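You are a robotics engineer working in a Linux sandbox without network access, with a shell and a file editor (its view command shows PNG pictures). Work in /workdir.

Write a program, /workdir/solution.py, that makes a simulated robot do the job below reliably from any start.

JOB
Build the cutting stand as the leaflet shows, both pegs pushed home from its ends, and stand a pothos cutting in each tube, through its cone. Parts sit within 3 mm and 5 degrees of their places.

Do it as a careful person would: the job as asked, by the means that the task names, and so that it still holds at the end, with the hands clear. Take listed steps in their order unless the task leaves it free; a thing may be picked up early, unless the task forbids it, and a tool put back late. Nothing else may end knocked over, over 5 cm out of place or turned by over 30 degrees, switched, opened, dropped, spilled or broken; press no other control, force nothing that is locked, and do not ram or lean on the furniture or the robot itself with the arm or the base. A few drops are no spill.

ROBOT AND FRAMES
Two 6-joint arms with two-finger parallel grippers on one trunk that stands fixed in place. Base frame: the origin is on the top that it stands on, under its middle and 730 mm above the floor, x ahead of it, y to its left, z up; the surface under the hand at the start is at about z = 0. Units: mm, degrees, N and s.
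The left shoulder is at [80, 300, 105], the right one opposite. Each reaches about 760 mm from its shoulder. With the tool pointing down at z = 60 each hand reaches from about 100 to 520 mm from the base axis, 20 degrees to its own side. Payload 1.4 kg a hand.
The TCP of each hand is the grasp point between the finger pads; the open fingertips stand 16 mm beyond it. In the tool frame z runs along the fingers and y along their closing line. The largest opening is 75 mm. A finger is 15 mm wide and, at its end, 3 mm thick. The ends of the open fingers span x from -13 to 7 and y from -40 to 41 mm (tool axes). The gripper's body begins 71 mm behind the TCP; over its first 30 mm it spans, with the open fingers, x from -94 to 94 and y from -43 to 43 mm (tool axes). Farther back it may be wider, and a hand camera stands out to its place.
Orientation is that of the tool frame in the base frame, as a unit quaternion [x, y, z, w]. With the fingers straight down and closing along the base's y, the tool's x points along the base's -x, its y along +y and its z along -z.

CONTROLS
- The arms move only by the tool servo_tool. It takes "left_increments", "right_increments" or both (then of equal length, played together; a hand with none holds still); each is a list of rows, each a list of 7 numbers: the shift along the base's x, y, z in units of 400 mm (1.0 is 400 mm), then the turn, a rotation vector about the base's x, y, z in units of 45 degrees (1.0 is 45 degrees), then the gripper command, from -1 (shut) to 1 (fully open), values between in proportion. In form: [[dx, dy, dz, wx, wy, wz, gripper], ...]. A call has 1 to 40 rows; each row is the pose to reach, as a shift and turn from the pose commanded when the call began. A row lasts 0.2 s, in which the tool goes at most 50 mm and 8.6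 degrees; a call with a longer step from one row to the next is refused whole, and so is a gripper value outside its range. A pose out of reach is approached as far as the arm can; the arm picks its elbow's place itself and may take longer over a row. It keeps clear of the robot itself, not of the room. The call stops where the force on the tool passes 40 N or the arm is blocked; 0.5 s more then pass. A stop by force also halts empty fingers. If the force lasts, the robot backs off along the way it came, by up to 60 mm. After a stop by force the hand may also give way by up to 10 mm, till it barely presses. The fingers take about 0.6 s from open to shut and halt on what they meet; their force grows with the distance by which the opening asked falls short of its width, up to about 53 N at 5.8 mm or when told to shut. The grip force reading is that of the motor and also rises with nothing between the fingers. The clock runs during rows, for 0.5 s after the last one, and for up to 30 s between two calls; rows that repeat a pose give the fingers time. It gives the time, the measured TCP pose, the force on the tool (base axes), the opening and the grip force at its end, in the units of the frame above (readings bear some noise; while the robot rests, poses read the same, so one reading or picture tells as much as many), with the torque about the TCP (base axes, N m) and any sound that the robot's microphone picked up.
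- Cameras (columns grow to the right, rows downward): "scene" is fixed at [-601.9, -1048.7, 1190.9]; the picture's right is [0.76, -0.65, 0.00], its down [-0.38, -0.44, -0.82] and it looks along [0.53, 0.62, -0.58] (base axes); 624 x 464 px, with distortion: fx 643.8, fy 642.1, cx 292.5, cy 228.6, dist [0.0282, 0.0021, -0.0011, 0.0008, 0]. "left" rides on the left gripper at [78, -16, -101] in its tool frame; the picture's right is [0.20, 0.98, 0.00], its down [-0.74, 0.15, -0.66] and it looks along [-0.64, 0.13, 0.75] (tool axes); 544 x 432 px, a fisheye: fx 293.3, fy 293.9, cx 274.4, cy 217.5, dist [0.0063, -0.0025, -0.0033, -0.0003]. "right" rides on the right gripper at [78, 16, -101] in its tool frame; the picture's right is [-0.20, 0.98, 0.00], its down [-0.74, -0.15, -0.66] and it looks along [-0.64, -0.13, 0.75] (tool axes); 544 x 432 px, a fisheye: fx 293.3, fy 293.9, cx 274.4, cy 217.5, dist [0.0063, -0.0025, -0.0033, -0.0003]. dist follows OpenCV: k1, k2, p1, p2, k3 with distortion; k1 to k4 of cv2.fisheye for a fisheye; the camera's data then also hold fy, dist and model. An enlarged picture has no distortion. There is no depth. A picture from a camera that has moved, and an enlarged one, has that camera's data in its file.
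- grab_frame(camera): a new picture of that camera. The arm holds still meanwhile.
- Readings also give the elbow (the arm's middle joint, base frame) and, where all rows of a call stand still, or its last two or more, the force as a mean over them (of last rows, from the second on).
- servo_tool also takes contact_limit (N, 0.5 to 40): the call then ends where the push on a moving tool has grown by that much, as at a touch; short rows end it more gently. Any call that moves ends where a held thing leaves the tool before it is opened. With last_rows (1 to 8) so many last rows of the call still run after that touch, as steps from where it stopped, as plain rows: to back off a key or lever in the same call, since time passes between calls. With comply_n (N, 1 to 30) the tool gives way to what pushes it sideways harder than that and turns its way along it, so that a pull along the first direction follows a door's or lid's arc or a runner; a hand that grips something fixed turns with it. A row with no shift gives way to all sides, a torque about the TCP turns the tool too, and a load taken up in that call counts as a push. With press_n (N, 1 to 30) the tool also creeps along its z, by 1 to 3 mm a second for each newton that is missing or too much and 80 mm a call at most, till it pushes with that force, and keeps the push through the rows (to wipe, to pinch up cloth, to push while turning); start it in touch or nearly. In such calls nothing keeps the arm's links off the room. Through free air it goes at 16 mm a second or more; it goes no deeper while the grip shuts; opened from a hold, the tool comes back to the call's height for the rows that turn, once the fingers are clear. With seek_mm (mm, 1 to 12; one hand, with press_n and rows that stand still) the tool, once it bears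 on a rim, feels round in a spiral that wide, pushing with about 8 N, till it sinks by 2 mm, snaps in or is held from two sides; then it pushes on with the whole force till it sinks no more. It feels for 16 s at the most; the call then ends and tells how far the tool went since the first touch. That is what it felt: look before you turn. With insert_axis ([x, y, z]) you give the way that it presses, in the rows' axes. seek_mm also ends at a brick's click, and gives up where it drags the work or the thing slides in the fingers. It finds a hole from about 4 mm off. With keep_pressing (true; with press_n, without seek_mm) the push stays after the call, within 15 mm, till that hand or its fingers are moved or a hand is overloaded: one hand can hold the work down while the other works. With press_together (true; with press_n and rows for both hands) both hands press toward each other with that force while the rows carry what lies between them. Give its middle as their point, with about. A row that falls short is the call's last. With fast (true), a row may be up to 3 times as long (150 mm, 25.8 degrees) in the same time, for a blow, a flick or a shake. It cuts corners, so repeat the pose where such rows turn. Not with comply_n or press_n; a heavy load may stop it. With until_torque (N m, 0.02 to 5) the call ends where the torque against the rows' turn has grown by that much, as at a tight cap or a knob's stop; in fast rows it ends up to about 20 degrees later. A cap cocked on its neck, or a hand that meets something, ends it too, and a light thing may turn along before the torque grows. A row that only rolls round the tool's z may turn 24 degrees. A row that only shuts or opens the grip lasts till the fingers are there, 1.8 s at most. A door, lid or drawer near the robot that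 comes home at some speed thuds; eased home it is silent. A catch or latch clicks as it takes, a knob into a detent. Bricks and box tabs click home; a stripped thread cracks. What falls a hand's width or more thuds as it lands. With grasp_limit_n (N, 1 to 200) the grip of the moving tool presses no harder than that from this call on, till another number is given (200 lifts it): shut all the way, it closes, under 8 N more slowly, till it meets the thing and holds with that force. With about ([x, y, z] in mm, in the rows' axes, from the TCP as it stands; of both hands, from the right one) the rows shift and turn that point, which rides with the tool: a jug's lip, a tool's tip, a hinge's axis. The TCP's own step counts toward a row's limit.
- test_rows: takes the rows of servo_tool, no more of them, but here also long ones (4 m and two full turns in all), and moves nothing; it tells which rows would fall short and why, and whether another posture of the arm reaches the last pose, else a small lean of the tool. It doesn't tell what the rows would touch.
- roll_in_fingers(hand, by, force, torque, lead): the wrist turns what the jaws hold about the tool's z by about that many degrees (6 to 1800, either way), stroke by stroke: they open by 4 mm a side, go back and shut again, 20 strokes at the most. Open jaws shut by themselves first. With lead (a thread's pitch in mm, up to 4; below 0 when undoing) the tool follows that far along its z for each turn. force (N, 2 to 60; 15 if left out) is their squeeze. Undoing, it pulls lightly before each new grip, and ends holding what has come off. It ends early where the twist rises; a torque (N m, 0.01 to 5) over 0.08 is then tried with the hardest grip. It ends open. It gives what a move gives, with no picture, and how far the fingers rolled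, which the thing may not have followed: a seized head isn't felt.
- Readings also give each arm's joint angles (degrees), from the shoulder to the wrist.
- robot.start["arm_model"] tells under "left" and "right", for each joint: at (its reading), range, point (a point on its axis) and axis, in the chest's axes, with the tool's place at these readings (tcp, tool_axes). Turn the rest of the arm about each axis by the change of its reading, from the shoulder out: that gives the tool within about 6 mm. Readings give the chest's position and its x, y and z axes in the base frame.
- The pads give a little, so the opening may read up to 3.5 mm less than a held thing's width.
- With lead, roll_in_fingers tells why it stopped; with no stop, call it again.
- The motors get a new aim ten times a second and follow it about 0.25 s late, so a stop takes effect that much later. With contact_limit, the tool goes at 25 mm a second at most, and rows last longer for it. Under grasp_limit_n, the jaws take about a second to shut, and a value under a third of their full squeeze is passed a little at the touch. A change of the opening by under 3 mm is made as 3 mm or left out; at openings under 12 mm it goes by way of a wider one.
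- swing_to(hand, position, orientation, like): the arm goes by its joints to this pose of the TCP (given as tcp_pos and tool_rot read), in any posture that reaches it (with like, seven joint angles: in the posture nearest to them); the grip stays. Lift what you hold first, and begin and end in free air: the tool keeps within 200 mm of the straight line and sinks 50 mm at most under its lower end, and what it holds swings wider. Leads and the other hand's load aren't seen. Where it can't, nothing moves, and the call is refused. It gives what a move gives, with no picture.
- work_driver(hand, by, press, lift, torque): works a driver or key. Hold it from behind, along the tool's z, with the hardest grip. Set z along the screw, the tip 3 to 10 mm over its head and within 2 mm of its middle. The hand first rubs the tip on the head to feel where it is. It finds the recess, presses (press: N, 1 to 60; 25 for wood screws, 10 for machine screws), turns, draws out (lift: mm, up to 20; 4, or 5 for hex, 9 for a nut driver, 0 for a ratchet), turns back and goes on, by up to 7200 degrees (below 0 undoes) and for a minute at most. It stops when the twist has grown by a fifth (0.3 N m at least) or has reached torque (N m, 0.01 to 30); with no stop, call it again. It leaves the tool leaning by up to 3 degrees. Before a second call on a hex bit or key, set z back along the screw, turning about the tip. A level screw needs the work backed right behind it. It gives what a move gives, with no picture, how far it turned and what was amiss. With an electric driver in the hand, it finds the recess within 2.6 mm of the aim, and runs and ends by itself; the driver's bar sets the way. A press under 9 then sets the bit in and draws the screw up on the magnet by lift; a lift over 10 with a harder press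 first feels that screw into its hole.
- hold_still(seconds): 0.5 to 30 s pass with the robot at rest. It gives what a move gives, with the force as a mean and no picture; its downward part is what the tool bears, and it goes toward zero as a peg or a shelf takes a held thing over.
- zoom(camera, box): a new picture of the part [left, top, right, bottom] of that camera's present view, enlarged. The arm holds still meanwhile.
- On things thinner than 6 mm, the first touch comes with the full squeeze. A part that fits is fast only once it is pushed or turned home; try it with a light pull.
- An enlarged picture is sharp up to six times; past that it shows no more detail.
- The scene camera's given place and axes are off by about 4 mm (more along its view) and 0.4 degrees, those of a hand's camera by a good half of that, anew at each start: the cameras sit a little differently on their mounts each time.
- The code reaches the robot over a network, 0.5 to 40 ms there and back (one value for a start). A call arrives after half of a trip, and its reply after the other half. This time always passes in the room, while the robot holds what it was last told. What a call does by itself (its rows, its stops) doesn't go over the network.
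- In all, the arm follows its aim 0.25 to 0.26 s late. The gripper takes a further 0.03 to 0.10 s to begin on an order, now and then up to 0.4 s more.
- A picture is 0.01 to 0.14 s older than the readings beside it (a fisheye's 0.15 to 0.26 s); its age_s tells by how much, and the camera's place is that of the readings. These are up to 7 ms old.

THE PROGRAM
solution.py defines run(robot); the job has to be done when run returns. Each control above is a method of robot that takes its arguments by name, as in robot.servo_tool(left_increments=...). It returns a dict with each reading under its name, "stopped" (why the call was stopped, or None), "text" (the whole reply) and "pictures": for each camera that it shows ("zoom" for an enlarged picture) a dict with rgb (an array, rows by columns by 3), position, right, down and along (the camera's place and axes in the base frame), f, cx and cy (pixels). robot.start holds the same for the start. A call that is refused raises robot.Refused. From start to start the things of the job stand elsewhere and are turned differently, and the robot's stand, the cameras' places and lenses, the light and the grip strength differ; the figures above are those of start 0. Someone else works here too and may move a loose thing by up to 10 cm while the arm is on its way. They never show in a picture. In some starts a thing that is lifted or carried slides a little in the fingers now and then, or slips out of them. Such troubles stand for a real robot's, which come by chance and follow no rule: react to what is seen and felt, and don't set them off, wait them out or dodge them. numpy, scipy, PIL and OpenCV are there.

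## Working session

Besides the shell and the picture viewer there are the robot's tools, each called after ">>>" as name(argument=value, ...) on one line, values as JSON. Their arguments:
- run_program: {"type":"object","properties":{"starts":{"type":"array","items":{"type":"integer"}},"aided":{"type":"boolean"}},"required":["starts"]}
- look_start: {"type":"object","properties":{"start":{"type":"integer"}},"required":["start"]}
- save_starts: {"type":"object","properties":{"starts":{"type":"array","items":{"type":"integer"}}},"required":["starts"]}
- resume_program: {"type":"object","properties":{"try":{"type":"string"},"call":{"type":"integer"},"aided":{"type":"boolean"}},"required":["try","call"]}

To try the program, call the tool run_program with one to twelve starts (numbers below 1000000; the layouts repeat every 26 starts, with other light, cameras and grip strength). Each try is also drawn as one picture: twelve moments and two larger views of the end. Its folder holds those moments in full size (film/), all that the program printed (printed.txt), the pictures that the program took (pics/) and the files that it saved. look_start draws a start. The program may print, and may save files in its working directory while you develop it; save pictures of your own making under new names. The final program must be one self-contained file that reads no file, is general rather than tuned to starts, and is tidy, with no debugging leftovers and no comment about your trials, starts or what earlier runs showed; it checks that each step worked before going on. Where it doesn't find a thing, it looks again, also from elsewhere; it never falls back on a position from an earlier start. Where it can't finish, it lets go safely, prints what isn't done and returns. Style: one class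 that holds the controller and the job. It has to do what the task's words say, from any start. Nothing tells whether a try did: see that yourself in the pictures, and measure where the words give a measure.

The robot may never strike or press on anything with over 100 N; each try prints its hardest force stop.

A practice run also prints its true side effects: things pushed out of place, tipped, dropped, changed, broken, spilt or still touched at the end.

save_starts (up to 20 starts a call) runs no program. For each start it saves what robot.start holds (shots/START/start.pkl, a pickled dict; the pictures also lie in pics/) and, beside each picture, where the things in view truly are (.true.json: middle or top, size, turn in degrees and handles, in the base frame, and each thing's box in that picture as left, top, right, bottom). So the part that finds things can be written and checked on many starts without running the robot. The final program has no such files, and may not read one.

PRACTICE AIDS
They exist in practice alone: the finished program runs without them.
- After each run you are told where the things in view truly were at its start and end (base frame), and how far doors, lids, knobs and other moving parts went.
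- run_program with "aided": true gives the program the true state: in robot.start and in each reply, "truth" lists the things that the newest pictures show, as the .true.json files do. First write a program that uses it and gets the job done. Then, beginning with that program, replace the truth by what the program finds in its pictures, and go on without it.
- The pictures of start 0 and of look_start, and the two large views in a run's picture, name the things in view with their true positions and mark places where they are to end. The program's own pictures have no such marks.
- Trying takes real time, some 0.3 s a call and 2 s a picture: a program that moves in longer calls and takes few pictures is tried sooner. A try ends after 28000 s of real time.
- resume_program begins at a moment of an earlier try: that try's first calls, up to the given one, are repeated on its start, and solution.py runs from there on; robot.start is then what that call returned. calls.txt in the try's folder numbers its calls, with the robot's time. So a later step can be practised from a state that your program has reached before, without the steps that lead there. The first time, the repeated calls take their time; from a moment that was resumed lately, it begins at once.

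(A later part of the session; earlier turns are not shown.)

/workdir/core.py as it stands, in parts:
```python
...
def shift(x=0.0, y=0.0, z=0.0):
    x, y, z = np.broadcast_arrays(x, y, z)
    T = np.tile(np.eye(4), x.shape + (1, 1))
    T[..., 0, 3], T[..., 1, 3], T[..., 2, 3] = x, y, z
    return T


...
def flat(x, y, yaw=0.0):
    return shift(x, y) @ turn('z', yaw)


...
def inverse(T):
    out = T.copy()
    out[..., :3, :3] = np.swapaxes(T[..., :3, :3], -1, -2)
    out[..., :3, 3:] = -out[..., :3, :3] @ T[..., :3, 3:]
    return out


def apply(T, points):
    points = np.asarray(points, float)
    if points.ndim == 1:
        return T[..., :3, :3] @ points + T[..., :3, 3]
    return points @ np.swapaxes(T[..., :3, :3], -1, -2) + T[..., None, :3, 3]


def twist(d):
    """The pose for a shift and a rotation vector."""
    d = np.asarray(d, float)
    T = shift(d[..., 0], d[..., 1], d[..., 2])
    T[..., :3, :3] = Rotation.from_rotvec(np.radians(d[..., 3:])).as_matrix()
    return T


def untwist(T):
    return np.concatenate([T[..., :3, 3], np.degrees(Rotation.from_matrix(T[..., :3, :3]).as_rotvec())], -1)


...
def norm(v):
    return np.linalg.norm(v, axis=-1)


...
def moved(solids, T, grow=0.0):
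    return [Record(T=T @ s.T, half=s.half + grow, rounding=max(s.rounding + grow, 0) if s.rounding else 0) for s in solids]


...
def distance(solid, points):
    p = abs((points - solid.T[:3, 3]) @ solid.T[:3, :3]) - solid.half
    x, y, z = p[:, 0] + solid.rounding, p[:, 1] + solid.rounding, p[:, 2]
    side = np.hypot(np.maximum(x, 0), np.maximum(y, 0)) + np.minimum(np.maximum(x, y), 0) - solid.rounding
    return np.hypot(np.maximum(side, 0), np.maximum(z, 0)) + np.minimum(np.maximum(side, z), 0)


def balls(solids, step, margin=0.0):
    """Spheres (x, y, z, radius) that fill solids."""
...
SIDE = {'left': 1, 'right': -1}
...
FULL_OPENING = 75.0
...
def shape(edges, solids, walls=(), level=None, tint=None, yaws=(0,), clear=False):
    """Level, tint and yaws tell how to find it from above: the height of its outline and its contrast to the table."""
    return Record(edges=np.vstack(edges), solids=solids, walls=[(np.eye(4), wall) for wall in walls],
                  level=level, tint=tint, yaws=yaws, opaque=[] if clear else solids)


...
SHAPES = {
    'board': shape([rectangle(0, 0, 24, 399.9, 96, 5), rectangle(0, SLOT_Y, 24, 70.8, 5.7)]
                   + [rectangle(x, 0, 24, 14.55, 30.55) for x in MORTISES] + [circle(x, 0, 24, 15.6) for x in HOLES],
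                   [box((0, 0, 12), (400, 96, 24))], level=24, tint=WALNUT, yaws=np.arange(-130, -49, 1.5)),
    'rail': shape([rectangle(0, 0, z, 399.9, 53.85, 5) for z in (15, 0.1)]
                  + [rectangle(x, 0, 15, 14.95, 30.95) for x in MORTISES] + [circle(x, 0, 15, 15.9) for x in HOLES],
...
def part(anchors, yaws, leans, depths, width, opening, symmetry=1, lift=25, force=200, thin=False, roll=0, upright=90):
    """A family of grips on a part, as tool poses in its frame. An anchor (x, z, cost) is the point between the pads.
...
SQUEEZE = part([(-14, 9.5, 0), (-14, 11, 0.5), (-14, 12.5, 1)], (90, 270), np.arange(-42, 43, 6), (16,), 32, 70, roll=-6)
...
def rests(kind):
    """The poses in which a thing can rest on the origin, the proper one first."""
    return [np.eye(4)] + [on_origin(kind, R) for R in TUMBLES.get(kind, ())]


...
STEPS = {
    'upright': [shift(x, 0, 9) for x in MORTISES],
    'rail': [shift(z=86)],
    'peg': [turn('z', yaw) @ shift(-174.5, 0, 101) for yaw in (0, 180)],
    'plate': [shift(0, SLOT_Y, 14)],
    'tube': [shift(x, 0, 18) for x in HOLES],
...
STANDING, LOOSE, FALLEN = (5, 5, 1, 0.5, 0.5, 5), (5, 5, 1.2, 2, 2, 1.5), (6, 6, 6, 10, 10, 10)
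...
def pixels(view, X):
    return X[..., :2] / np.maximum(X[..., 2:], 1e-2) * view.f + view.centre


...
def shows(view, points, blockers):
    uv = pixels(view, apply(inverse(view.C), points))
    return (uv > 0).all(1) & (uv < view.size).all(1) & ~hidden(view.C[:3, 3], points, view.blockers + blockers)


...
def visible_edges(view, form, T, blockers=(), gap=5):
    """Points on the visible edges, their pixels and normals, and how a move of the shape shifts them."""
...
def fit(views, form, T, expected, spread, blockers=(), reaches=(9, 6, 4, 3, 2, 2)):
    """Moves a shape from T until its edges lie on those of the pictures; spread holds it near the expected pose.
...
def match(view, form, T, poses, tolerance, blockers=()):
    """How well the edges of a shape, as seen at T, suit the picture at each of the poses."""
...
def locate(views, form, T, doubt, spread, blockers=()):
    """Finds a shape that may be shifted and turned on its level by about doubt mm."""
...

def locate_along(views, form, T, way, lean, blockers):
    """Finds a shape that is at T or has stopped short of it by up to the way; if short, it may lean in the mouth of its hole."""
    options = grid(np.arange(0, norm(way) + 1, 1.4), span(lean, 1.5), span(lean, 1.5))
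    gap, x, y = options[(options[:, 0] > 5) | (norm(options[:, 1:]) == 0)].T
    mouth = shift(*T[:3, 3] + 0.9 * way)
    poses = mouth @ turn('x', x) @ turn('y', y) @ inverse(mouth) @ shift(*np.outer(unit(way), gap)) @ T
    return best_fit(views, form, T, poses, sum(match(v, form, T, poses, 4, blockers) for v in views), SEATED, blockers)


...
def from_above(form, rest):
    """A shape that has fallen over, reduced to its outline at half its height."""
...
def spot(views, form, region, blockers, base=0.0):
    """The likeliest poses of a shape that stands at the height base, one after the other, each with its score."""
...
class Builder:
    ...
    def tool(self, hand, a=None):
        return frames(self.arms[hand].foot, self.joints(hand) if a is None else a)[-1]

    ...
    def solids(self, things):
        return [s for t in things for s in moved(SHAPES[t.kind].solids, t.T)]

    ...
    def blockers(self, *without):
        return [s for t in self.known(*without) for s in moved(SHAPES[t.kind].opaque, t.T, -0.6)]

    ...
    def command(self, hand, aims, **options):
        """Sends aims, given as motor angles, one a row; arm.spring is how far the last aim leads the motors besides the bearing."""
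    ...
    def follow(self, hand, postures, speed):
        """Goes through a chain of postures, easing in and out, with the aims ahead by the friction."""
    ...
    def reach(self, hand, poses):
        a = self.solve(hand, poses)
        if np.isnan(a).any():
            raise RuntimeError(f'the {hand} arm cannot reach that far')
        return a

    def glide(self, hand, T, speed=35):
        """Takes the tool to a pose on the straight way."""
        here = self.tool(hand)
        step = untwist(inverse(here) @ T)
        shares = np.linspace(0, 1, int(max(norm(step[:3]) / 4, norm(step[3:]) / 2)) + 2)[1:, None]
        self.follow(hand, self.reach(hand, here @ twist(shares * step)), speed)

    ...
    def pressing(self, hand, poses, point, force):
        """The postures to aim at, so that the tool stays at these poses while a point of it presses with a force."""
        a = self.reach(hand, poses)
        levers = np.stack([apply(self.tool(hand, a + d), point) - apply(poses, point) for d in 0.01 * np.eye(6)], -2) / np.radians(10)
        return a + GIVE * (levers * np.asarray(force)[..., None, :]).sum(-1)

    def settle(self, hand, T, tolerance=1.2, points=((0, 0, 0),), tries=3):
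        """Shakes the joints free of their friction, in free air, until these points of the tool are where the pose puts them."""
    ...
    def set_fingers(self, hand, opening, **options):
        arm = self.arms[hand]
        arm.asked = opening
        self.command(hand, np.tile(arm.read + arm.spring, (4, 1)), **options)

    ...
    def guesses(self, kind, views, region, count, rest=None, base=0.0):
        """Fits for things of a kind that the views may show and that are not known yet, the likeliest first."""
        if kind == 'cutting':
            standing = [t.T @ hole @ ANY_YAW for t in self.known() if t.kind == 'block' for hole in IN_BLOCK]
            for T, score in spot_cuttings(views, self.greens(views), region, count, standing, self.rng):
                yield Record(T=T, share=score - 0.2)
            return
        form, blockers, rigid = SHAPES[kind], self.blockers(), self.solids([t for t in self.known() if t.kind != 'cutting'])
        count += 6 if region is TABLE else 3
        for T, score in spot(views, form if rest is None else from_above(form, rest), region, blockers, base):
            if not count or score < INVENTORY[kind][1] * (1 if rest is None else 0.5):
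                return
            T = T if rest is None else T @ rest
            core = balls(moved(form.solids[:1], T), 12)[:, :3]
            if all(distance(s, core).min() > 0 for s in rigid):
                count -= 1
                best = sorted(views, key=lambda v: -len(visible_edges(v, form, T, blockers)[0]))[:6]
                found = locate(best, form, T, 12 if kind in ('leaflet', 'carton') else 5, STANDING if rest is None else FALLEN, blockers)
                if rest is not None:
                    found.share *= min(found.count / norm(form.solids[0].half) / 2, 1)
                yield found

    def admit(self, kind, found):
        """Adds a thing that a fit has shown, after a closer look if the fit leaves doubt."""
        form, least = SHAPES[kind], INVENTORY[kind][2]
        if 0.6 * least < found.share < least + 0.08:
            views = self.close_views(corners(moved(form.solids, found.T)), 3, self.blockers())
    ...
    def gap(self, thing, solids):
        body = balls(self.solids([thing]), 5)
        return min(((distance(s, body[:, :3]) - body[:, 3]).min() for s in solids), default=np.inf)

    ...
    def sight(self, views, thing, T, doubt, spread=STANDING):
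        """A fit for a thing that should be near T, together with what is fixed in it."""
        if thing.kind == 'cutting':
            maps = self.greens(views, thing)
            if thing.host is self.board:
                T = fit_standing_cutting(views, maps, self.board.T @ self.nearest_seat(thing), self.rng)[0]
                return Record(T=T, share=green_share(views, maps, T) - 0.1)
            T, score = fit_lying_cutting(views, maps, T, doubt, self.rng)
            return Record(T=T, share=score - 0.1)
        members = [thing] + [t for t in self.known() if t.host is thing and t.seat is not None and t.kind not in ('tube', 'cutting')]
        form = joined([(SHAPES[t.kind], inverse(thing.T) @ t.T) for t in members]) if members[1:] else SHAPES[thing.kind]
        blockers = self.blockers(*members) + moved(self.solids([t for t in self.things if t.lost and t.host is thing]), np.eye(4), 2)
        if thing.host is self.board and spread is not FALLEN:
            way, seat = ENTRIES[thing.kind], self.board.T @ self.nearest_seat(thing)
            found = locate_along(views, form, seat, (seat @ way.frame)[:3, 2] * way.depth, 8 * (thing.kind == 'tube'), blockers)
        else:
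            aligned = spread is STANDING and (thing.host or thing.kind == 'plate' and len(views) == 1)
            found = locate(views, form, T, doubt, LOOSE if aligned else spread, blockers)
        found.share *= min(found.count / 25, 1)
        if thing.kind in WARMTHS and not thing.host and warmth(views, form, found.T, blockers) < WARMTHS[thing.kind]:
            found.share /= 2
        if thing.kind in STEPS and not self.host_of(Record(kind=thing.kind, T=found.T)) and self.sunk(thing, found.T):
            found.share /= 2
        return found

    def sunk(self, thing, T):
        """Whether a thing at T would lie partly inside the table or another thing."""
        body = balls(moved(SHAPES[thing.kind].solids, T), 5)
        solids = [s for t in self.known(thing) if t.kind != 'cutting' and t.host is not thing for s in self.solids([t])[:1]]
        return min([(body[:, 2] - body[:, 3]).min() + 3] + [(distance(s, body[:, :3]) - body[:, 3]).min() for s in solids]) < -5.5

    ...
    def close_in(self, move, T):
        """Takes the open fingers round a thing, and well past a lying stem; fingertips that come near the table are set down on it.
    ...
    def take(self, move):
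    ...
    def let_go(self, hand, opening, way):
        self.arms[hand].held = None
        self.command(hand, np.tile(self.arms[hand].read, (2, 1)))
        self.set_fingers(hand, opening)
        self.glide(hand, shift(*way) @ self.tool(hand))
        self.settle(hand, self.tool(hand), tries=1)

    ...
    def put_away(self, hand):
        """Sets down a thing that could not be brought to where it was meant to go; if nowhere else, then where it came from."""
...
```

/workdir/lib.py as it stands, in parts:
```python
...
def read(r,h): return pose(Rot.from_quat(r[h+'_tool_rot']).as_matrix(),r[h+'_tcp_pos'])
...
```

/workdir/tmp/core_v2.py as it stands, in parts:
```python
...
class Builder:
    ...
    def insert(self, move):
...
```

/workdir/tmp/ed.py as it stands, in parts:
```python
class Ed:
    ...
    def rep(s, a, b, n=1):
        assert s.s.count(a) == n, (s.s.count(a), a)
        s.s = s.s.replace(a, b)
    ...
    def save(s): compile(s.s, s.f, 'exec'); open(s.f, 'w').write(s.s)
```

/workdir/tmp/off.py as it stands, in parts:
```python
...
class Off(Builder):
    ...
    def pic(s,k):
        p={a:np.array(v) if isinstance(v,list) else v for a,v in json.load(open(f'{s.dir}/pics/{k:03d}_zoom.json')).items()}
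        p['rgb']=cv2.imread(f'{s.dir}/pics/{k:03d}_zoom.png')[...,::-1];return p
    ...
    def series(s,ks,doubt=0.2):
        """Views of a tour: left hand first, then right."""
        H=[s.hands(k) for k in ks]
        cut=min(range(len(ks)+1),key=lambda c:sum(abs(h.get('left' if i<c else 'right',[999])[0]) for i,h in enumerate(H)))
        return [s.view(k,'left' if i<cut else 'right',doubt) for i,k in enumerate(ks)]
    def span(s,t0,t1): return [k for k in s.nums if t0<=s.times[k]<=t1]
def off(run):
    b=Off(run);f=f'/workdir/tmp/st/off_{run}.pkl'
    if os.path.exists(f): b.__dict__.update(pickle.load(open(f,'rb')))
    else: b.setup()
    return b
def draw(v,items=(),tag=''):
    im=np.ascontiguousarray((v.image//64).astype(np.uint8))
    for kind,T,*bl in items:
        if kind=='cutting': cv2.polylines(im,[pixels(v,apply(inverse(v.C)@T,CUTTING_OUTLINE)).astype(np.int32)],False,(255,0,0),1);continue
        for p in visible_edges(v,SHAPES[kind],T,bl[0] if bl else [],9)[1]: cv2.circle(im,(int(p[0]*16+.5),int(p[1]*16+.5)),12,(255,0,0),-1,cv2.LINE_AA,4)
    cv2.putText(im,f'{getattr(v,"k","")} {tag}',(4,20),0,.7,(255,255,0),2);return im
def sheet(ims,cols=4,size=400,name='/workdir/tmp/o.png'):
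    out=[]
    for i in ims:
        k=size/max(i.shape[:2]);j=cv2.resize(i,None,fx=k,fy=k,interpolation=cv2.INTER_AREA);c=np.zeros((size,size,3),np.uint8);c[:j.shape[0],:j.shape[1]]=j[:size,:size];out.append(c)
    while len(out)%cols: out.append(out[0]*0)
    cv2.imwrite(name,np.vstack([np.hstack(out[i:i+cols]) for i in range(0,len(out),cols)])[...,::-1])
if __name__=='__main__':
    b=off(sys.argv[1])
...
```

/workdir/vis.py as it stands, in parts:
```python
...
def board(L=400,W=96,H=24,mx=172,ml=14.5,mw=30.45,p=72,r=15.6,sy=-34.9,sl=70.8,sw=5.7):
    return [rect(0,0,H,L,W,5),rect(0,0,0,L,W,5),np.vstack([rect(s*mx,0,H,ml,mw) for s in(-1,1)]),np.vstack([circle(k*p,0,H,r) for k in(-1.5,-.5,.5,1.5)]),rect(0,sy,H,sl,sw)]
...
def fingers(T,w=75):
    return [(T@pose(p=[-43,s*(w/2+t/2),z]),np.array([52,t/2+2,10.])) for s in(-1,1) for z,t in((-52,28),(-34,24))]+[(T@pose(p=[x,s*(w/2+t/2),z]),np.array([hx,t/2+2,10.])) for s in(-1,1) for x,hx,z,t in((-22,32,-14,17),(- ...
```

```bash
cd /workdir/tmp && cat > t247.py <<'EOF'
from off import *
b=off('039_start247')
for t in b.things:
    if t.kind=='upright': t.seat=STEPS['upright'][t.serial-7];t.T=b.board.T@t.seat;t.host=b.board
    if t.kind=='rail': t.seat=STEPS['rail'][0];t.T=b.board.T@t.seat;t.host=b.board
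tube=b.things[15];tube.lost=True
V=[]
for t0,t1 in ((1020,1035),(1040,1080),(1105,1116),(1125,1153),(1190,1210),(1220,1410)):
    ks=b.span(t0,t1);print(t0,[(k,b.pic(k)['rgb'].shape[:2],round(b.pic(k)['f'])) for k in ks][:9]);V+=b.series(ks)
if __name__=='__main__':
    P=np.array([[407,224,28.]])
    W=[v for v in V if shows(v,P,b.blockers())[0]]
    ims=[]
    for v in W[:12]:
        im=draw(v,[('board',b.board.T)]);u=pixels(v,apply(inverse(v.C),P))[0].astype(int);r=int(130*v.f/norm(v.C[:3,3]-P[0]))
        c=im[max(u[1]-r,0):u[1]+r,max(u[0]-r,0):u[0]+r].copy();cv2.putText(c,str(v.k),(4,20),0,.7,(255,255,0),2);ims.append(c)
    sheet(ims,4,350)
EOF
python3 t247.py
```

```text
1020 [(504, (544, 544), 832), (507, (544, 544), 890), (510, (544, 544), 804)]
1040 [(513, (544, 544), 345), (517, (544, 544), 345), (520, (544, 544), 345), (523, (544, 544), 345), (526, (544, 544), 345), (531, (544, 544), 345), (534, (544, 544), 345)]
1105 [(538, (544, 544), 345), (541, (544, 544), 345), (544, (544, 544), 345)]
1125 [(549, (544, 544), 345), (553, (544, 544), 345), (556, (544, 544), 345), (559, (544, 544), 345), (562, (544, 544), 345), (565, (544, 544), 345)]
1190 [(570, (544, 544), 757), (573, (544, 544), 848), (576, (544, 544), 824)]
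1220 [(580, (544, 544), 801), (583, (544, 544), 819), (587, (544, 544), 860), (593, (544, 544), 529), (596, (544, 544), 610), (599, (544, 544), 575), (602, (544, 544), 345), (605, (544, 544), 345), (608, (544, 544), 345)]
```

View /workdir/tmp/o.png

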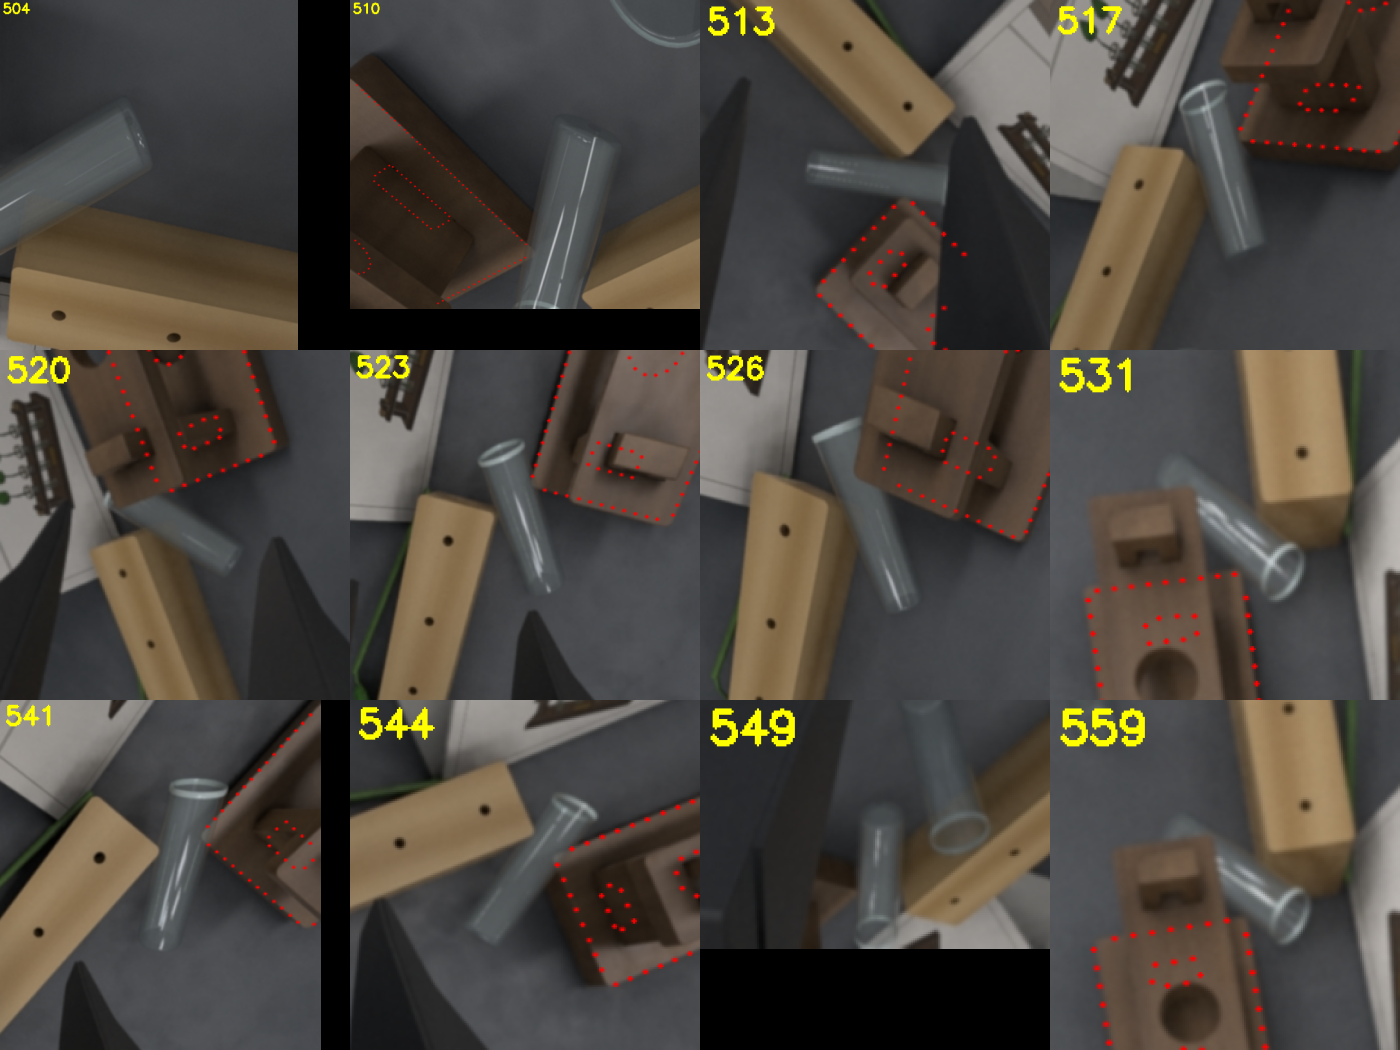

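```bash
cd /workdir/tmp && sed -n 574,653p ../core.py; cat > t247b.py <<'EOF'
from t247 import *
views=V[:10]
region=(np.array([230,120]),np.array([520,420]))
form=SHAPES['tube'];bl=b.blockers()
for base in (0,12,24):
    for rest in rests('tube')[1:]:
        print(base,[(fmt(T),round(float(s),2)) for (T,s),_ in zip(spot(views,from_above(form,rest),region,bl,base),range(4))])
EOF
time python3 t247b.py | tail -6
```

```text
def outline(form, eye):
    """A shape's edges with the sides of its round walls, for an eye in the shape's frame."""
    out = [form.edges]
    for W, (z0, r0, z1, r1) in form.walls:
        x, y, z = apply(inverse(W), eye)
        cosine = (r0 + (r1 - r0) * (z - z0) / (z1 - z0)) / max(np.hypot(x, y), 1e-6)
        if abs(cosine) < 0.95:
            for a in np.arctan2(y, x) + np.arccos(cosine) * np.array([-1, 1]):
                out.append(moved_edges(line((r0 * np.cos(a), r0 * np.sin(a), z0), (r1 * np.cos(a), r1 * np.sin(a), z1)), W))
    return np.vstack(out)


def visible_edges(view, form, T, blockers=(), gap=5):
    """Points on the visible edges, their pixels and normals, and how a move of the shape shifts them."""
    M = inverse(view.C) @ T
    edges = outline(form, inverse(M)[:3, 3])
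    X = apply(M, edges[:, :3])
    uv = pixels(view, X)
    tangent = pixels(view, X + 0.1 * edges[:, 3:] @ M[:3, :3].T) - uv
    inside = (X[:, 2] > 15) & (uv > 4).all(1) & (uv < view.size - 5).all(1)
    count = np.floor(np.cumsum(7 * norm(tangent) * inside) / gap)
    i = np.flatnonzero(inside & (np.diff(count, prepend=-1) > 0))
    i = i[~hidden(view.C[:3, 3], apply(T, edges[i, :3]), moved(form.opaque, T, -0.2) + list(blockers) + view.blockers)]
    points, X, normal = edges[i, :3], X[i], unit(tangent[i])[:, ::-1] * (1, -1)
    slope = view.f / X[:, 2:] * np.c_[normal, -(normal * X[:, :2]).sum(1) / X[:, 2]] @ M[:3, :3]
    return points, uv[i], normal, np.c_[slope, np.radians(np.cross(points, slope))]


def nearest_edges(view, uv, normal, reach):
    """How far along each normal the picture has an edge, and how clear it is."""
    steps = np.arange(-reach - 2, reach + 3)
    along = normal[:, ::-1] * (1, -1)
    colour = sample(view.image, uv[:, None, None] + steps[:, None, None] * normal[:, None, None]
                    + np.array([-2, 0, 2])[:, None] * along[:, None, None]).mean(2) / 64
    slope = (colour[:, 2:] - colour[:, :-2]) / 2
    strength = np.sqrt(slope.mean(2) ** 2 + 2 * (slope[..., 0] - slope[..., 2]) ** 2) / (colour.mean((1, 2))[:, None] + 12)
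    a, b, c = strength[:, :-2], strength[:, 1:-1], strength[:, 2:]
    steps = steps[2:-2]
    merit = np.where((b >= a) & (b > c) & (b > 0.012), np.minimum(b, 0.06) ** 0.5 * np.exp(-(steps / (0.8 * reach)) ** 2), 0)
    best = np.arange(len(uv)), merit.argmax(1)
    a, b, c = a[best], b[best], c[best]
    return steps[best[1]] + 0.5 * (a - c) / np.minimum(a - 2 * b + c, -1e-9), np.where(merit[best] > 0, np.minimum(b / 0.03, 1), 0)


def best_nudge(view, form, T, blockers):
    """The shift of a picture, within the doubt about its camera's aim, at which it suits a shape best."""
    nudges = grid(span(3, 0.4), span(3, 0.4))
    u, v = np.degrees(nudges * view.doubt / view.f).T
    poses = view.C @ turn('y', u) @ turn('x', -v) @ inverse(view.C) @ T
    return nudges[(match(view, form, T, poses, 3, blockers) - 0.006 * norm(nudges) ** 2).argmax()] * view.doubt


def fit(views, form, T, expected, spread, blockers=(), reaches=(9, 6, 4, 3, 2, 2)):
    """Moves a shape from T until its edges lie on those of the pictures; spread holds it near the expected pose.

    Of several pictures, each may be nudged by as much as its camera's aim is in doubt.
    """
    result, doubts = Record(T=T, share=0.0, count=0, information=np.zeros((6, 6))), [view.doubt * (len(views) > 1) for view in views]
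    nudges = np.array([best_nudge(view, form, T, blockers) if doubt else (0, 0) for view, doubt in zip(views, doubts)])
    spread = np.r_[spread, np.repeat(doubts, 2) + 0.001]
    for reach in reaches:
        rows = []
        for view, nudge, own in zip(views, nudges, np.eye(len(views))):
            _, uv, normal, J = visible_edges(view, form, T, blockers)
            if len(uv):
                rows.append(np.c_[J, np.kron(own, normal), np.transpose(nearest_edges(view, uv + nudge, normal, reach))])
        if not rows:
            return result
        rows = np.vstack(rows)
        J, offset, clear = rows[:, :-2], rows[:, -2], rows[:, -1]
        strayed, step = np.r_[untwist(inverse(expected) @ T), nudges.ravel()], np.zeros(len(spread))
        prior = np.diag(max(1, len(rows) / len(views) / 12) / spread ** 2)
        for scale in (0.6, 0.36, 0.24, 0.18):
            weight = clear / (1 + ((offset - J @ step) / max(scale * reach, 0.4)) ** 2) ** 2
            information = J.T @ (J * weight[:, None])
            step = np.linalg.solve(information + prior, J.T @ (weight * offset) - prior @ strayed)
        T, nudges = T @ twist(step[:6]), nudges + step[6:].reshape(-1, 2)
    good = (abs(offset - J @ step) < 1) & (clear > 0)
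    return Record(T=T, share=good.mean(), count=int(good.sum()), information=information[:6, :6])

0 [('(412.0,224.0,0.0 yaw 128.0 tilt 0.0)', 0.73), ('(498.0,144.0,0.0 yaw -88.0 tilt 0.0)', 0.4), ('(518.0,318.0,0.0 yaw 88.0 tilt 0.0)', 0.32), ('(476.0,396.0,0.0 yaw -88.0 tilt 0.0)', 0.28)]
0 [('(412.0,222.0,0.0 yaw 128.0 tilt 0.0)', 0.73), ('(498.0,146.0,0.0 yaw -88.0 tilt 0.0)', 0.4), ('(518.0,316.0,0.0 yaw 88.0 tilt 0.0)', 0.32), ('(476.0,392.0,0.0 yaw -88.0 tilt 0.0)', 0.28)]
12 [('(330.0,146.0,12.0 yaw -88.0 tilt 0.0)', 0.88), ('(408.0,224.0,12.0 yaw 128.0 tilt 0.0)', 0.83), ('(518.0,326.0,12.0 yaw 88.0 tilt 0.0)', 0.59), ('(482.0,132.0,12.0 yaw 88.0 tilt 0.0)', 0.58)]
12 [('(330.0,148.0,12.0 yaw -88.0 tilt 0.0)', 0.88), ('(408.0,224.0,12.0 yaw 128.0 tilt 0.0)', 0.83), ('(518.0,322.0,12.0 yaw 88.0 tilt 0.0)', 0.59), ('(482.0,134.0,12.0 yaw 88.0 tilt 0.0)', 0.58)]
24 [('(404.0,224.0,24.0 yaw -48.0 tilt 0.0)', 0.69), ('(326.0,144.0,24.0 yaw -88.0 tilt 0.0)', 0.67), ('(478.0,134.0,24.0 yaw 88.0 tilt 0.0)', 0.49), ('(518.0,346.0,24.0 yaw 88.0 tilt 0.0)', 0.45)]
24 [('(404.0,224.0,24.0 yaw -48.0 tilt 0.0)', 0.69), ('(326.0,146.0,24.0 yaw -88.0 tilt 0.0)', 0.69), ('(478.0,142.0,24.0 yaw 88.0 tilt 0.0)', 0.48), ('(518.0,344.0,24.0 yaw 88.0 tilt 0.0)', 0.45)]
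real	0m7.451s
user	0m7.323s
sys	0m0.177s
```

```bash
cd /workdir/tmp && cat sv.py | head -40; cd ..; grep -l "search k" runs/03[4-8]*/log.txt | while read f; do echo $f $(grep "search k" $f | awk '{print $4}' | tr '\n' ' ') $(grep -o "=== find_lost.*\|find_lost ===.*" $f | awk '{print $3}' | sort | uniq -c | tr -s ' \n' ' '); done
```

```text
from pl import *
def views_of(f):
    V=pickle.load(open(f,'rb'))[2]
    for v in V: v.rgb=cv2.imdecode(v.image,1); v.image=v.rgb.astype(np.uint16)*64
    return V
if __name__=='__main__':
    V=views_of('/workdir/runs/038_start240/survey.pkl'); print(len(V),V[0].image.dtype)
    f=sorted(glob.glob('/workdir/state/240_*'),key=lambda f:float(f[:-4].split('_')[-1]))[-1]
    b=state(f.split('/')[-1][:-4]); form=SHAPES['tube']
    for T,s in spot(V,form,TABLE,14,b.blockers()): print(T[:2,3],round(float(s),2))
    reg=(np.array([620,550]),np.array([780,720]))
    g=spot(V,form,reg,3,b.blockers()); print([(T[:2,3],round(float(s),2)) for T,s in g])
    T=flat(697,630)
    best=sorted(V,key=lambda v:-len(visible_edges(v,form,T,b.blockers())[0]))[:8]
    r=locate(best[:6],form,T,8,STANDING,b.blockers());print(r.T[:3,3],r.share,r.count)
    ims=[]
    for v in best:
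        uv=pixels(v,apply(inverse(v.C),apply(r.T,(0,0,55)))).astype(int);h=int(v.f*85/norm(v.C[:3,3]-r.T[:3,3]))
        im=cv2.copyMakeBorder(v.rgb,h,h,h,h,0)[uv[1]:uv[1]+2*h,uv[0]:uv[0]+2*h]; ims.append(im); print(v.C[:3,3].round(),h,len(visible_edges(v,form,T,b.blockers())[0]))
    c=overhead(V,105,reg,b.blockers()); m=np.clip(norm(c[...,3:5])*400,0,255).astype(np.uint8); ims.append(cv2.merge([m]*3))
    sheet([i for i in ims if i.size],5,260)
runs/035_start182/log.txt k145 k158 k171 k190 k209 k222 k241 k260 k285 k298 k317 k336 1 board1 1 cutting23
runs/035_start185/log.txt k127 k152 k177 k202 k227 k258 1 tube16
runs/035_start186/log.txt k095 k201 k202 k203 k204 k208 k209 k210 k211 k215 k216 k217 k218 1 cutting23 1 peg15 1 plate9 1 rack6 1 rail5
runs/035_start187/log.txt k118 k125 k144 k161 1 cutting22 1 tube19
runs/035_start189/log.txt k021 k161 k175 2 cone11 1 cutting20 2 cutting21 2 cutting22 1 cutting23
runs/035_start190/log.txt k065 k137 k156 k175 k194 k219 k238 k251 k276 k295 k314 1 board1 1 cutting22 1 peg15 1 tube19
runs/035_start191/log.txt k144 k160 k278 1 cone10 1 cone13 1 cutting20 1 cutting21 4 cutting22 3 cutting23
runs/035_start194/log.txt k135 2 cone13 3 cutting20 1 cutting21 1 cutting22 1 cutting23 1 peg15
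runs/036_start218/log.txt k091 1 board1 2 peg14 1 peg15
runs/036_start229/log.txt k286 1 cutting19 1 cutting20 1 cutting21 2 cutting22 1 peg15 1 plate9 2 tube23
runs/036_start232/log.txt k150 1 cone11 1 cutting20 3 cutting21 2 cutting22 3 cutting23 1 peg15
runs/038_start235/log.txt k211 2 board1 1 cutting18 1 cutting19 2 cutting20 4 cutting21 1 rail5
runs/038_start240/log.txt k071 1 cutting22 1 peg15
runs/038_start241/log.txt k086 1 cutting20 2 cutting21 3 cutting22 4 cutting23 2 plate9
runs/038_start243/log.txt k058 k148 1 cutting20 1 cutting21 1 cutting22 2 cutting23 1 peg14 1 tube18 1 upright7
runs/038_start244/log.txt k065 k337 k376 k381 k382 k383 k388 k389 k390 k391 k402 k403 k404 k405 k410 k411 k412 k413 1 board1 1 cone10 1 cutting20 1 cutting21 5 cutting22 1 cutting23 2 peg14
runs/038_start245/log.txt k290 1 board1 1 cutting20 2 cutting21 6 cutting22 1 cutting23
```

```bash
cd /workdir && sed -n 116,135p core.py && cat > tmp/e40.py <<'EOF'
import sys; sys.path.insert(0,'/workdir/tmp')
from ed import Ed
e=Ed()
# hands left round a thing
e.rep("opening=FULL_OPENING, asked=FULL_OPENING, held=None, grip=None, move=None, read=None)",
      "opening=FULL_OPENING, asked=FULL_OPENING, held=None, grip=None, move=None, exit=None, read=None)")
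e.rep("""        self.settle(move.hand, shift(*move.take.way) @ T, tries=1)

""","""        self.settle(move.hand, shift(*move.take.way) @ T, tries=1)

    def creep(self, hand, T):
        \"\"\"Takes the tool down to a pose, or onto the table, with ever more push where the joints' friction holds it back.\"\"\"
        for push in np.linspace(0, 1, 5):
            self.follow(hand, self.pressing(hand, T[None], (0, 0, 16), (0, 0, -push)), 12)
            if self.tool(hand)[2, 3] < T[2, 3] + 0.8:
                return

""")
e.rep("""            self.follow(hand, self.reach(hand, goal @ shift(y=np.array([0, 2.5]) * np.sign(T[:3, 1] @ toward))), 12)
        elif level < 2:
            self.glide(hand, goal, 12)
""","""            self.creep(hand, goal)
            self.glide(hand, self.tool(hand) @ shift(y=2.5 * np.sign(T[:3, 1] @ toward)), 12)
        elif level < 2:
            self.creep(hand, goal)
""")
e.rep("""        thing.lost = True
        self.close_in(move, thing.T @ move.grip)
""","""        thing.lost, arm.exit = True, (part.opening, move.take.way)
        self.close_in(move, thing.T @ move.grip)
""")
e.rep("""            self.let_go(hand, part.opening, move.take.way)
            raise RuntimeError(f'the fingers missed""","""            raise RuntimeError(f'the fingers missed""")
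e.rep("arm.held, arm.move, arm.grip = thing, move, twist(off) @ inverse(move.grip)",
      "arm.held, arm.move, arm.grip, arm.exit = thing, move, twist(off) @ inverse(move.grip), None")
e.rep("""        self.arms[hand].held = None
        self.command(hand, np.tile(self.arms[hand].read, (2, 1)))
        self.set_fingers(hand, opening)
""","""        arm = self.arms[hand]
        arm.held, arm.exit, arm.asked = None, (opening, way), arm.asked if arm.held else arm.opening
        self.command(hand, np.tile(arm.read, (2, 1)))
        self.set_fingers(hand, opening)
        arm.exit = None
""")
e.rep("""        self.glide(hand, shift(*8 * way) @ T)
""","""        self.arms[hand].exit = SQUEEZE.opening, move.take.way
        self.glide(hand, shift(*8 * way) @ T)
""")
e.rep("""        if holding:
            return self.put_away(holding[0])
""","""        if holding:
            return self.put_away(holding[0])
        for hand in SIDE:
            self.withdraw(hand)
""")
e.rep("""    def release(self, move, T):""","""    def withdraw(self, hand):
        \"\"\"Takes a hand away from a thing round which a trouble has left its fingers.\"\"\"
        if self.arms[hand].exit:
            self.let_go(hand, *self.arms[hand].exit)

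    def release(self, move, T):""")
e.rep("""            for action in (self.put_away, self.lay_down, self.park):
                try:
                    if arm.held or action == self.park:""","""            for action in (self.put_away, self.lay_down, self.withdraw, self.park):
                try:
                    if arm.held or action in (self.withdraw, self.park):""")
e.save()
EOF
cat tmp/ed.py
```

```text
def distance(solid, points):
    p = abs((points - solid.T[:3, 3]) @ solid.T[:3, :3]) - solid.half
    x, y, z = p[:, 0] + solid.rounding, p[:, 1] + solid.rounding, p[:, 2]
    side = np.hypot(np.maximum(x, 0), np.maximum(y, 0)) + np.minimum(np.maximum(x, y), 0) - solid.rounding
    return np.hypot(np.maximum(side, 0), np.maximum(z, 0)) + np.minimum(np.maximum(side, z), 0)


def balls(solids, step, margin=0.0):
    """Spheres (x, y, z, radius) that fill solids."""
    out = []
    for s in solids:
        r = min(s.half.min(), step)
        p = grid(*[np.linspace(r - h, h - r, int(np.ceil(2 * (h - r) / (1.5 * step) - 1e-6)) + 1) for h in s.half])
        if s.rounding > r:
            core = np.clip(p[:, :2], s.rounding - s.half[:2], s.half[:2] - s.rounding)
            p[:, :2] = core + unit(p[:, :2] - core) * np.minimum(norm(p[:, :2] - core), s.rounding - r)[:, None]
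        out.append(np.c_[apply(s.T, p), np.full(len(p), r + margin)])
    return np.vstack(out)


class Ed:
    def __init__(s, f='/workdir/core.py'): s.f = f; s.s = open(f).read()
    def rep(s, a, b, n=1):
        assert s.s.count(a) == n, (s.s.count(a), a)
        s.s = s.s.replace(a, b)
    def cut(s, a, b, new):
        assert s.s.count(a) == 1, (s.s.count(a), a)
        i = s.s.index(a); j = s.s.index(b, i + 1) if b else len(s.s)
        s.s = s.s[:i] + new + s.s[j:]
    def save(s): compile(s.s, s.f, 'exec'); open(s.f, 'w').write(s.s)
```

```bash
cd /workdir && python3 - <<'EOF'
s=open('tmp/e40.py').read()
s=s.replace("""            self.glide(hand, self.tool(hand) @ shift(y=2.5 * np.sign(T[:3, 1] @ toward)), 12)""","""            self.glide(hand, goal @ shift(y=2.5 * np.sign(T[:3, 1] @ toward)), 12)""")
s=s.replace("""        arm.held, arm.exit, arm.asked = None, (opening, way), arm.asked if arm.held else arm.opening
""","""        arm.held, arm.exit = None, (opening, way)
""")
s=s.replace('''        if self.arms[hand].exit:
            self.let_go(hand, *self.arms[hand].exit)
''','''        arm = self.arms[hand]
        if arm.exit:
            arm.asked = arm.exit[0]
            self.let_go(hand, *arm.exit)
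''')
s=s.replace('''e.rep("""        if holding:
            return self.put_away(holding[0])
""","""        if holding:
            return self.put_away(holding[0])
        for hand in SIDE:
            self.withdraw(hand)
""")''','''e.rep("""        holding, lost = [hand for hand in SIDE if""","""        for hand in SIDE:
            self.withdraw(hand)
        holding, lost = [hand for hand in SIDE if""")''')
open('tmp/e40.py','w').write(s)
EOF
python3 tmp/e40.py && cat > tmp/e41.py <<'EOF'
import sys; sys.path.insert(0,'/workdir/tmp')
from ed import Ed
e=Ed()
e.rep('''def locate_along(views,''','''def locate_fallen(views, form, T, doubt, blockers, rng):
    """Finds a shape that has fallen over; if it does not seem to lie level, it may be propped up on other things."""
    level, body = locate(views, form, T, doubt, FALLEN, blockers), form.edges[::len(form.edges) // 60 + 1, :3]
    if level.share > 0.75 or not views:
        return level
    middle, mean, scatter = shift(*apply(T, form.solids[0].T[:3, 3])), np.zeros(6), np.diag([10, 10, 10, 16, 16, 8.0]) ** 2
    for tolerance in (5, 3.5, 2.5, 1.5):
        poses = middle @ twist(rng.multivariate_normal(mean, scatter, 2500)) @ inverse(middle) @ T
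        poses = shift(z=np.maximum(-apply(poses, body)[..., 2].min(1), 0)) @ poses
        seen_as = middle @ twist(mean) @ inverse(middle) @ T
        scores = sum(match(v, form, seen_as, poses, max(3, tolerance * v.f / norm(v.C[:3, 3] - T[:3, 3])), blockers) for v in views)
        best = untwist(inverse(middle) @ poses[np.argsort(scores)[-25:]] @ inverse(T) @ middle)
        mean, scatter = best.mean(0), 0.15 * scatter + np.cov(best.T)
    propped = fit(views, form, poses[scores.argmax()], poses[scores.argmax()], FALLEN, blockers)
    return propped if propped.share > level.share + 0.1 else level


def locate_along(views,''')
e.rep('''            core = balls(moved(form.solids[:1], T), 12)[:, :3]
            if all(distance(s, core).min() > 0 for s in rigid):
                count -= 1
                best = sorted(views, key=lambda v: -len(visible_edges(v, form, T, blockers)[0]))[:6]
                found = locate(best, form, T, 12 if kind in ('leaflet', 'carton') else 5, STANDING if rest is None else FALLEN, blockers)
                if rest is not None:
                    found.share *= min(found.count / norm(form.solids[0].half) / 2, 1)
                yield found
''','''            core = balls(moved(form.solids[:1], T), 12)[:, :3]
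            free = np.min([distance(s, core) for s in rigid], 0) > 0
            if free.mean() > (0.999 if rest is None else 0.6):
                count -= 1
                best = sorted(views, key=lambda v: -len(visible_edges(v, form, T, blockers)[0]))[:6]
                if rest is None:
                    yield locate(best, form, T, 12 if kind in ('leaflet', 'carton') else 5, STANDING, blockers)
                else:
                    near = self.gap(Record(kind=kind, T=T), rigid) < 8
                    found = locate_fallen(best, form, T, 5, blockers, self.rng) if near else locate(best, form, T, 5, FALLEN, blockers)
                    found.share *= min(found.count / norm(form.solids[0].half) / 2, 1)
                    yield found
''')
e.rep('''        else:
            aligned = spread is STANDING and (thing.host or thing.kind == 'plate' and len(views) == 1)
            found = locate(views, form, T, doubt, LOOSE if aligned else spread, blockers)
''','''        elif spread is FALLEN:
            found = locate_fallen(views, form, T, doubt, blockers, self.rng)
        else:
            aligned = thing.host or thing.kind == 'plate' and len(views) == 1
            found = locate(views, form, T, doubt, LOOSE if aligned else spread, blockers)
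''')
e.save()
EOF
python3 tmp/e41.py; cd tmp; cat > t247b.py <<'EOF'
from t247 import *
views=V[:10]
region=(np.array([230,120]),np.array([520,420]))
for base in (0,24):
    for rest in [None]+rests('tube')[1:]:
        t0=time.time()
        print(base,[(fmt(f.T),round(float(f.share),2),b.sunk(tube,f.T)) for f in b.guesses('tube',views,region,1,rest,base)],round(time.time()-t0))
for t0,t1 in ((1105,1116),(1190,1210),(1220,1245),(1260,1280),(1705,1730),(1800,1817)):
    print(t0,b.span(t0,t1))
EOF
time python3 t247b.py | tail -12
```

```text
0 [] 1
0 [('(439.2,182.4,43.3 yaw -14.1 tilt 106.4)', 0.42, np.False_), ('(499.2,197.2,10.3 yaw -88.1 tilt 89.9)', 0.61, np.True_), ('(513.1,265.3,13.1 yaw 86.7 tilt 88.9)', 0.14, np.False_), ('(439.8,182.5,42.3 yaw -23.3 tilt 104.4)', 0.35, np.False_)] 11
0 [('(380.0,265.3,14.5 yaw 166.9 tilt 73.8)', 0.51, np.False_), ('(502.0,92.3,11.2 yaw 91.6 tilt 91.1)', 0.56, np.True_), ('(519.8,366.7,16.0 yaw -92.6 tilt 92.4)', 0.2, np.False_), ('(380.0,265.4,14.5 yaw 76.6 tilt 73.7)', 0.5, np.False_)] 11
24 [] 1
24 [('(380.0,265.3,14.7 yaw -97.5 tilt 73.9)', 0.51, np.False_), ('(326.5,199.3,39.8 yaw 90.6 tilt 90.3)', 0.3, np.False_), ('(475.8,81.2,39.5 yaw -92.4 tilt 91.6)', 0.22, np.False_), ('(514.7,292.7,38.0 yaw -92.8 tilt 93.7)', 0.1, np.False_)] 9
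24 [('(439.1,182.4,43.4 yaw 167.8 tilt 106.4)', 0.42, np.False_), ('(328.0,93.8,38.0 yaw -88.3 tilt 89.1)', 0.35, np.False_), ('(480.4,196.1,37.8 yaw 87.9 tilt 89.8)', 0.23, np.False_), ('(519.8,395.2,38.6 yaw -93.9 tilt 91.5)', 0.12, np.False_)] 9
1105 [538, 541, 544]
1190 [570, 573, 576]
1220 [580, 583, 587]
1260 [593, 596, 599]
1705 [778, 781, 785]
1800 [809, 812, 815]
real	0m45.128s
user	0m44.995s
sys	0m0.176s
```

```bash
cd /workdir/tmp; cat > t247c.py <<'EOF'
from t247 import *
R=rests('tube');ims=[]
W=b.series([538,541,544])
for T in (flat(404,224,-48)@shift(z=24)@R[1],flat(404,224,-48)@shift(z=24)@R[2],flat(412,224,128)@R[1],flat(412,224,128)@R[2]):
    for sp in (STANDING,FALLEN):
        t0=time.time();f=b.sight(W,tube,T,12,sp);print(fmt(f.T),round(float(f.share),2),f.count,round(time.time()-t0,1))
    if f.share>0.5 and not ims: ims+=[draw(v,[('tube',f.T,b.blockers())]) for v in W];pickle.dump(f.T,open('T247.pkl','wb'))
W=b.series([809,812,815]);m=np.mean([v.C[:3,3]+v.C[:3,2]*v.C[2,3]/-v.C[2,2] for v in W],0);print(m)
best=None
for x in (485,497,509):
  for r in R[1:]:
    f=b.sight(W,tube,flat(x,m[1],-88)@r,12,STANDING);print(fmt(f.T),round(float(f.share),2),f.count,b.sunk(tube,f.T))
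    if not best or f.share>best.share: best=f
ims+=[draw(v,[('tube',best.T,b.blockers())]) for v in W]
sheet(ims,3,450)
EOF
time python3 t247c.py | tail -15
```

```text
(374.3,264.7,38.6 yaw -52.9 tilt 90.0) 0.37 81 0.5
(380.0,264.1,10.9 yaw 16.0 tilt 73.1) 0.56 113 1.0
(438.5,183.8,39.3 yaw 132.0 tilt 90.0) 0.24 50 0.5
(438.7,180.6,39.4 yaw 125.0 tilt 92.6) 0.41 79 0.9
(444.4,182.3,16.7 yaw 128.0 tilt 90.0) 0.3 51 0.5
(437.2,180.6,43.7 yaw 21.1 tilt 108.1) 0.5 92 0.9
(378.6,263.8,16.5 yaw 123.1 tilt 90.0) 0.44 83 0.5
(376.8,266.5,14.9 yaw -55.3 tilt 94.9) 0.28 100 0.9
[674.3 -29.1   0. ]
(482.6,23.8,16.5 yaw -88.0 tilt 90.0) 0.06 27 False
(491.4,-79.3,16.5 yaw -88.1 tilt 89.9) 0.1 110 True
(511.2,34.3,14.7 yaw -92.9 tilt 90.0) 0.22 34 True
(509.3,-70.4,14.4 yaw 89.8 tilt 90.0) 0.24 69 True
(510.9,35.5,14.0 yaw -90.3 tilt 90.0) 0.33 40 True
(511.9,-70.5,15.3 yaw 91.9 tilt 90.0) 0.27 87 True
real	0m13.953s
user	0m13.867s
sys	0m0.145s
```

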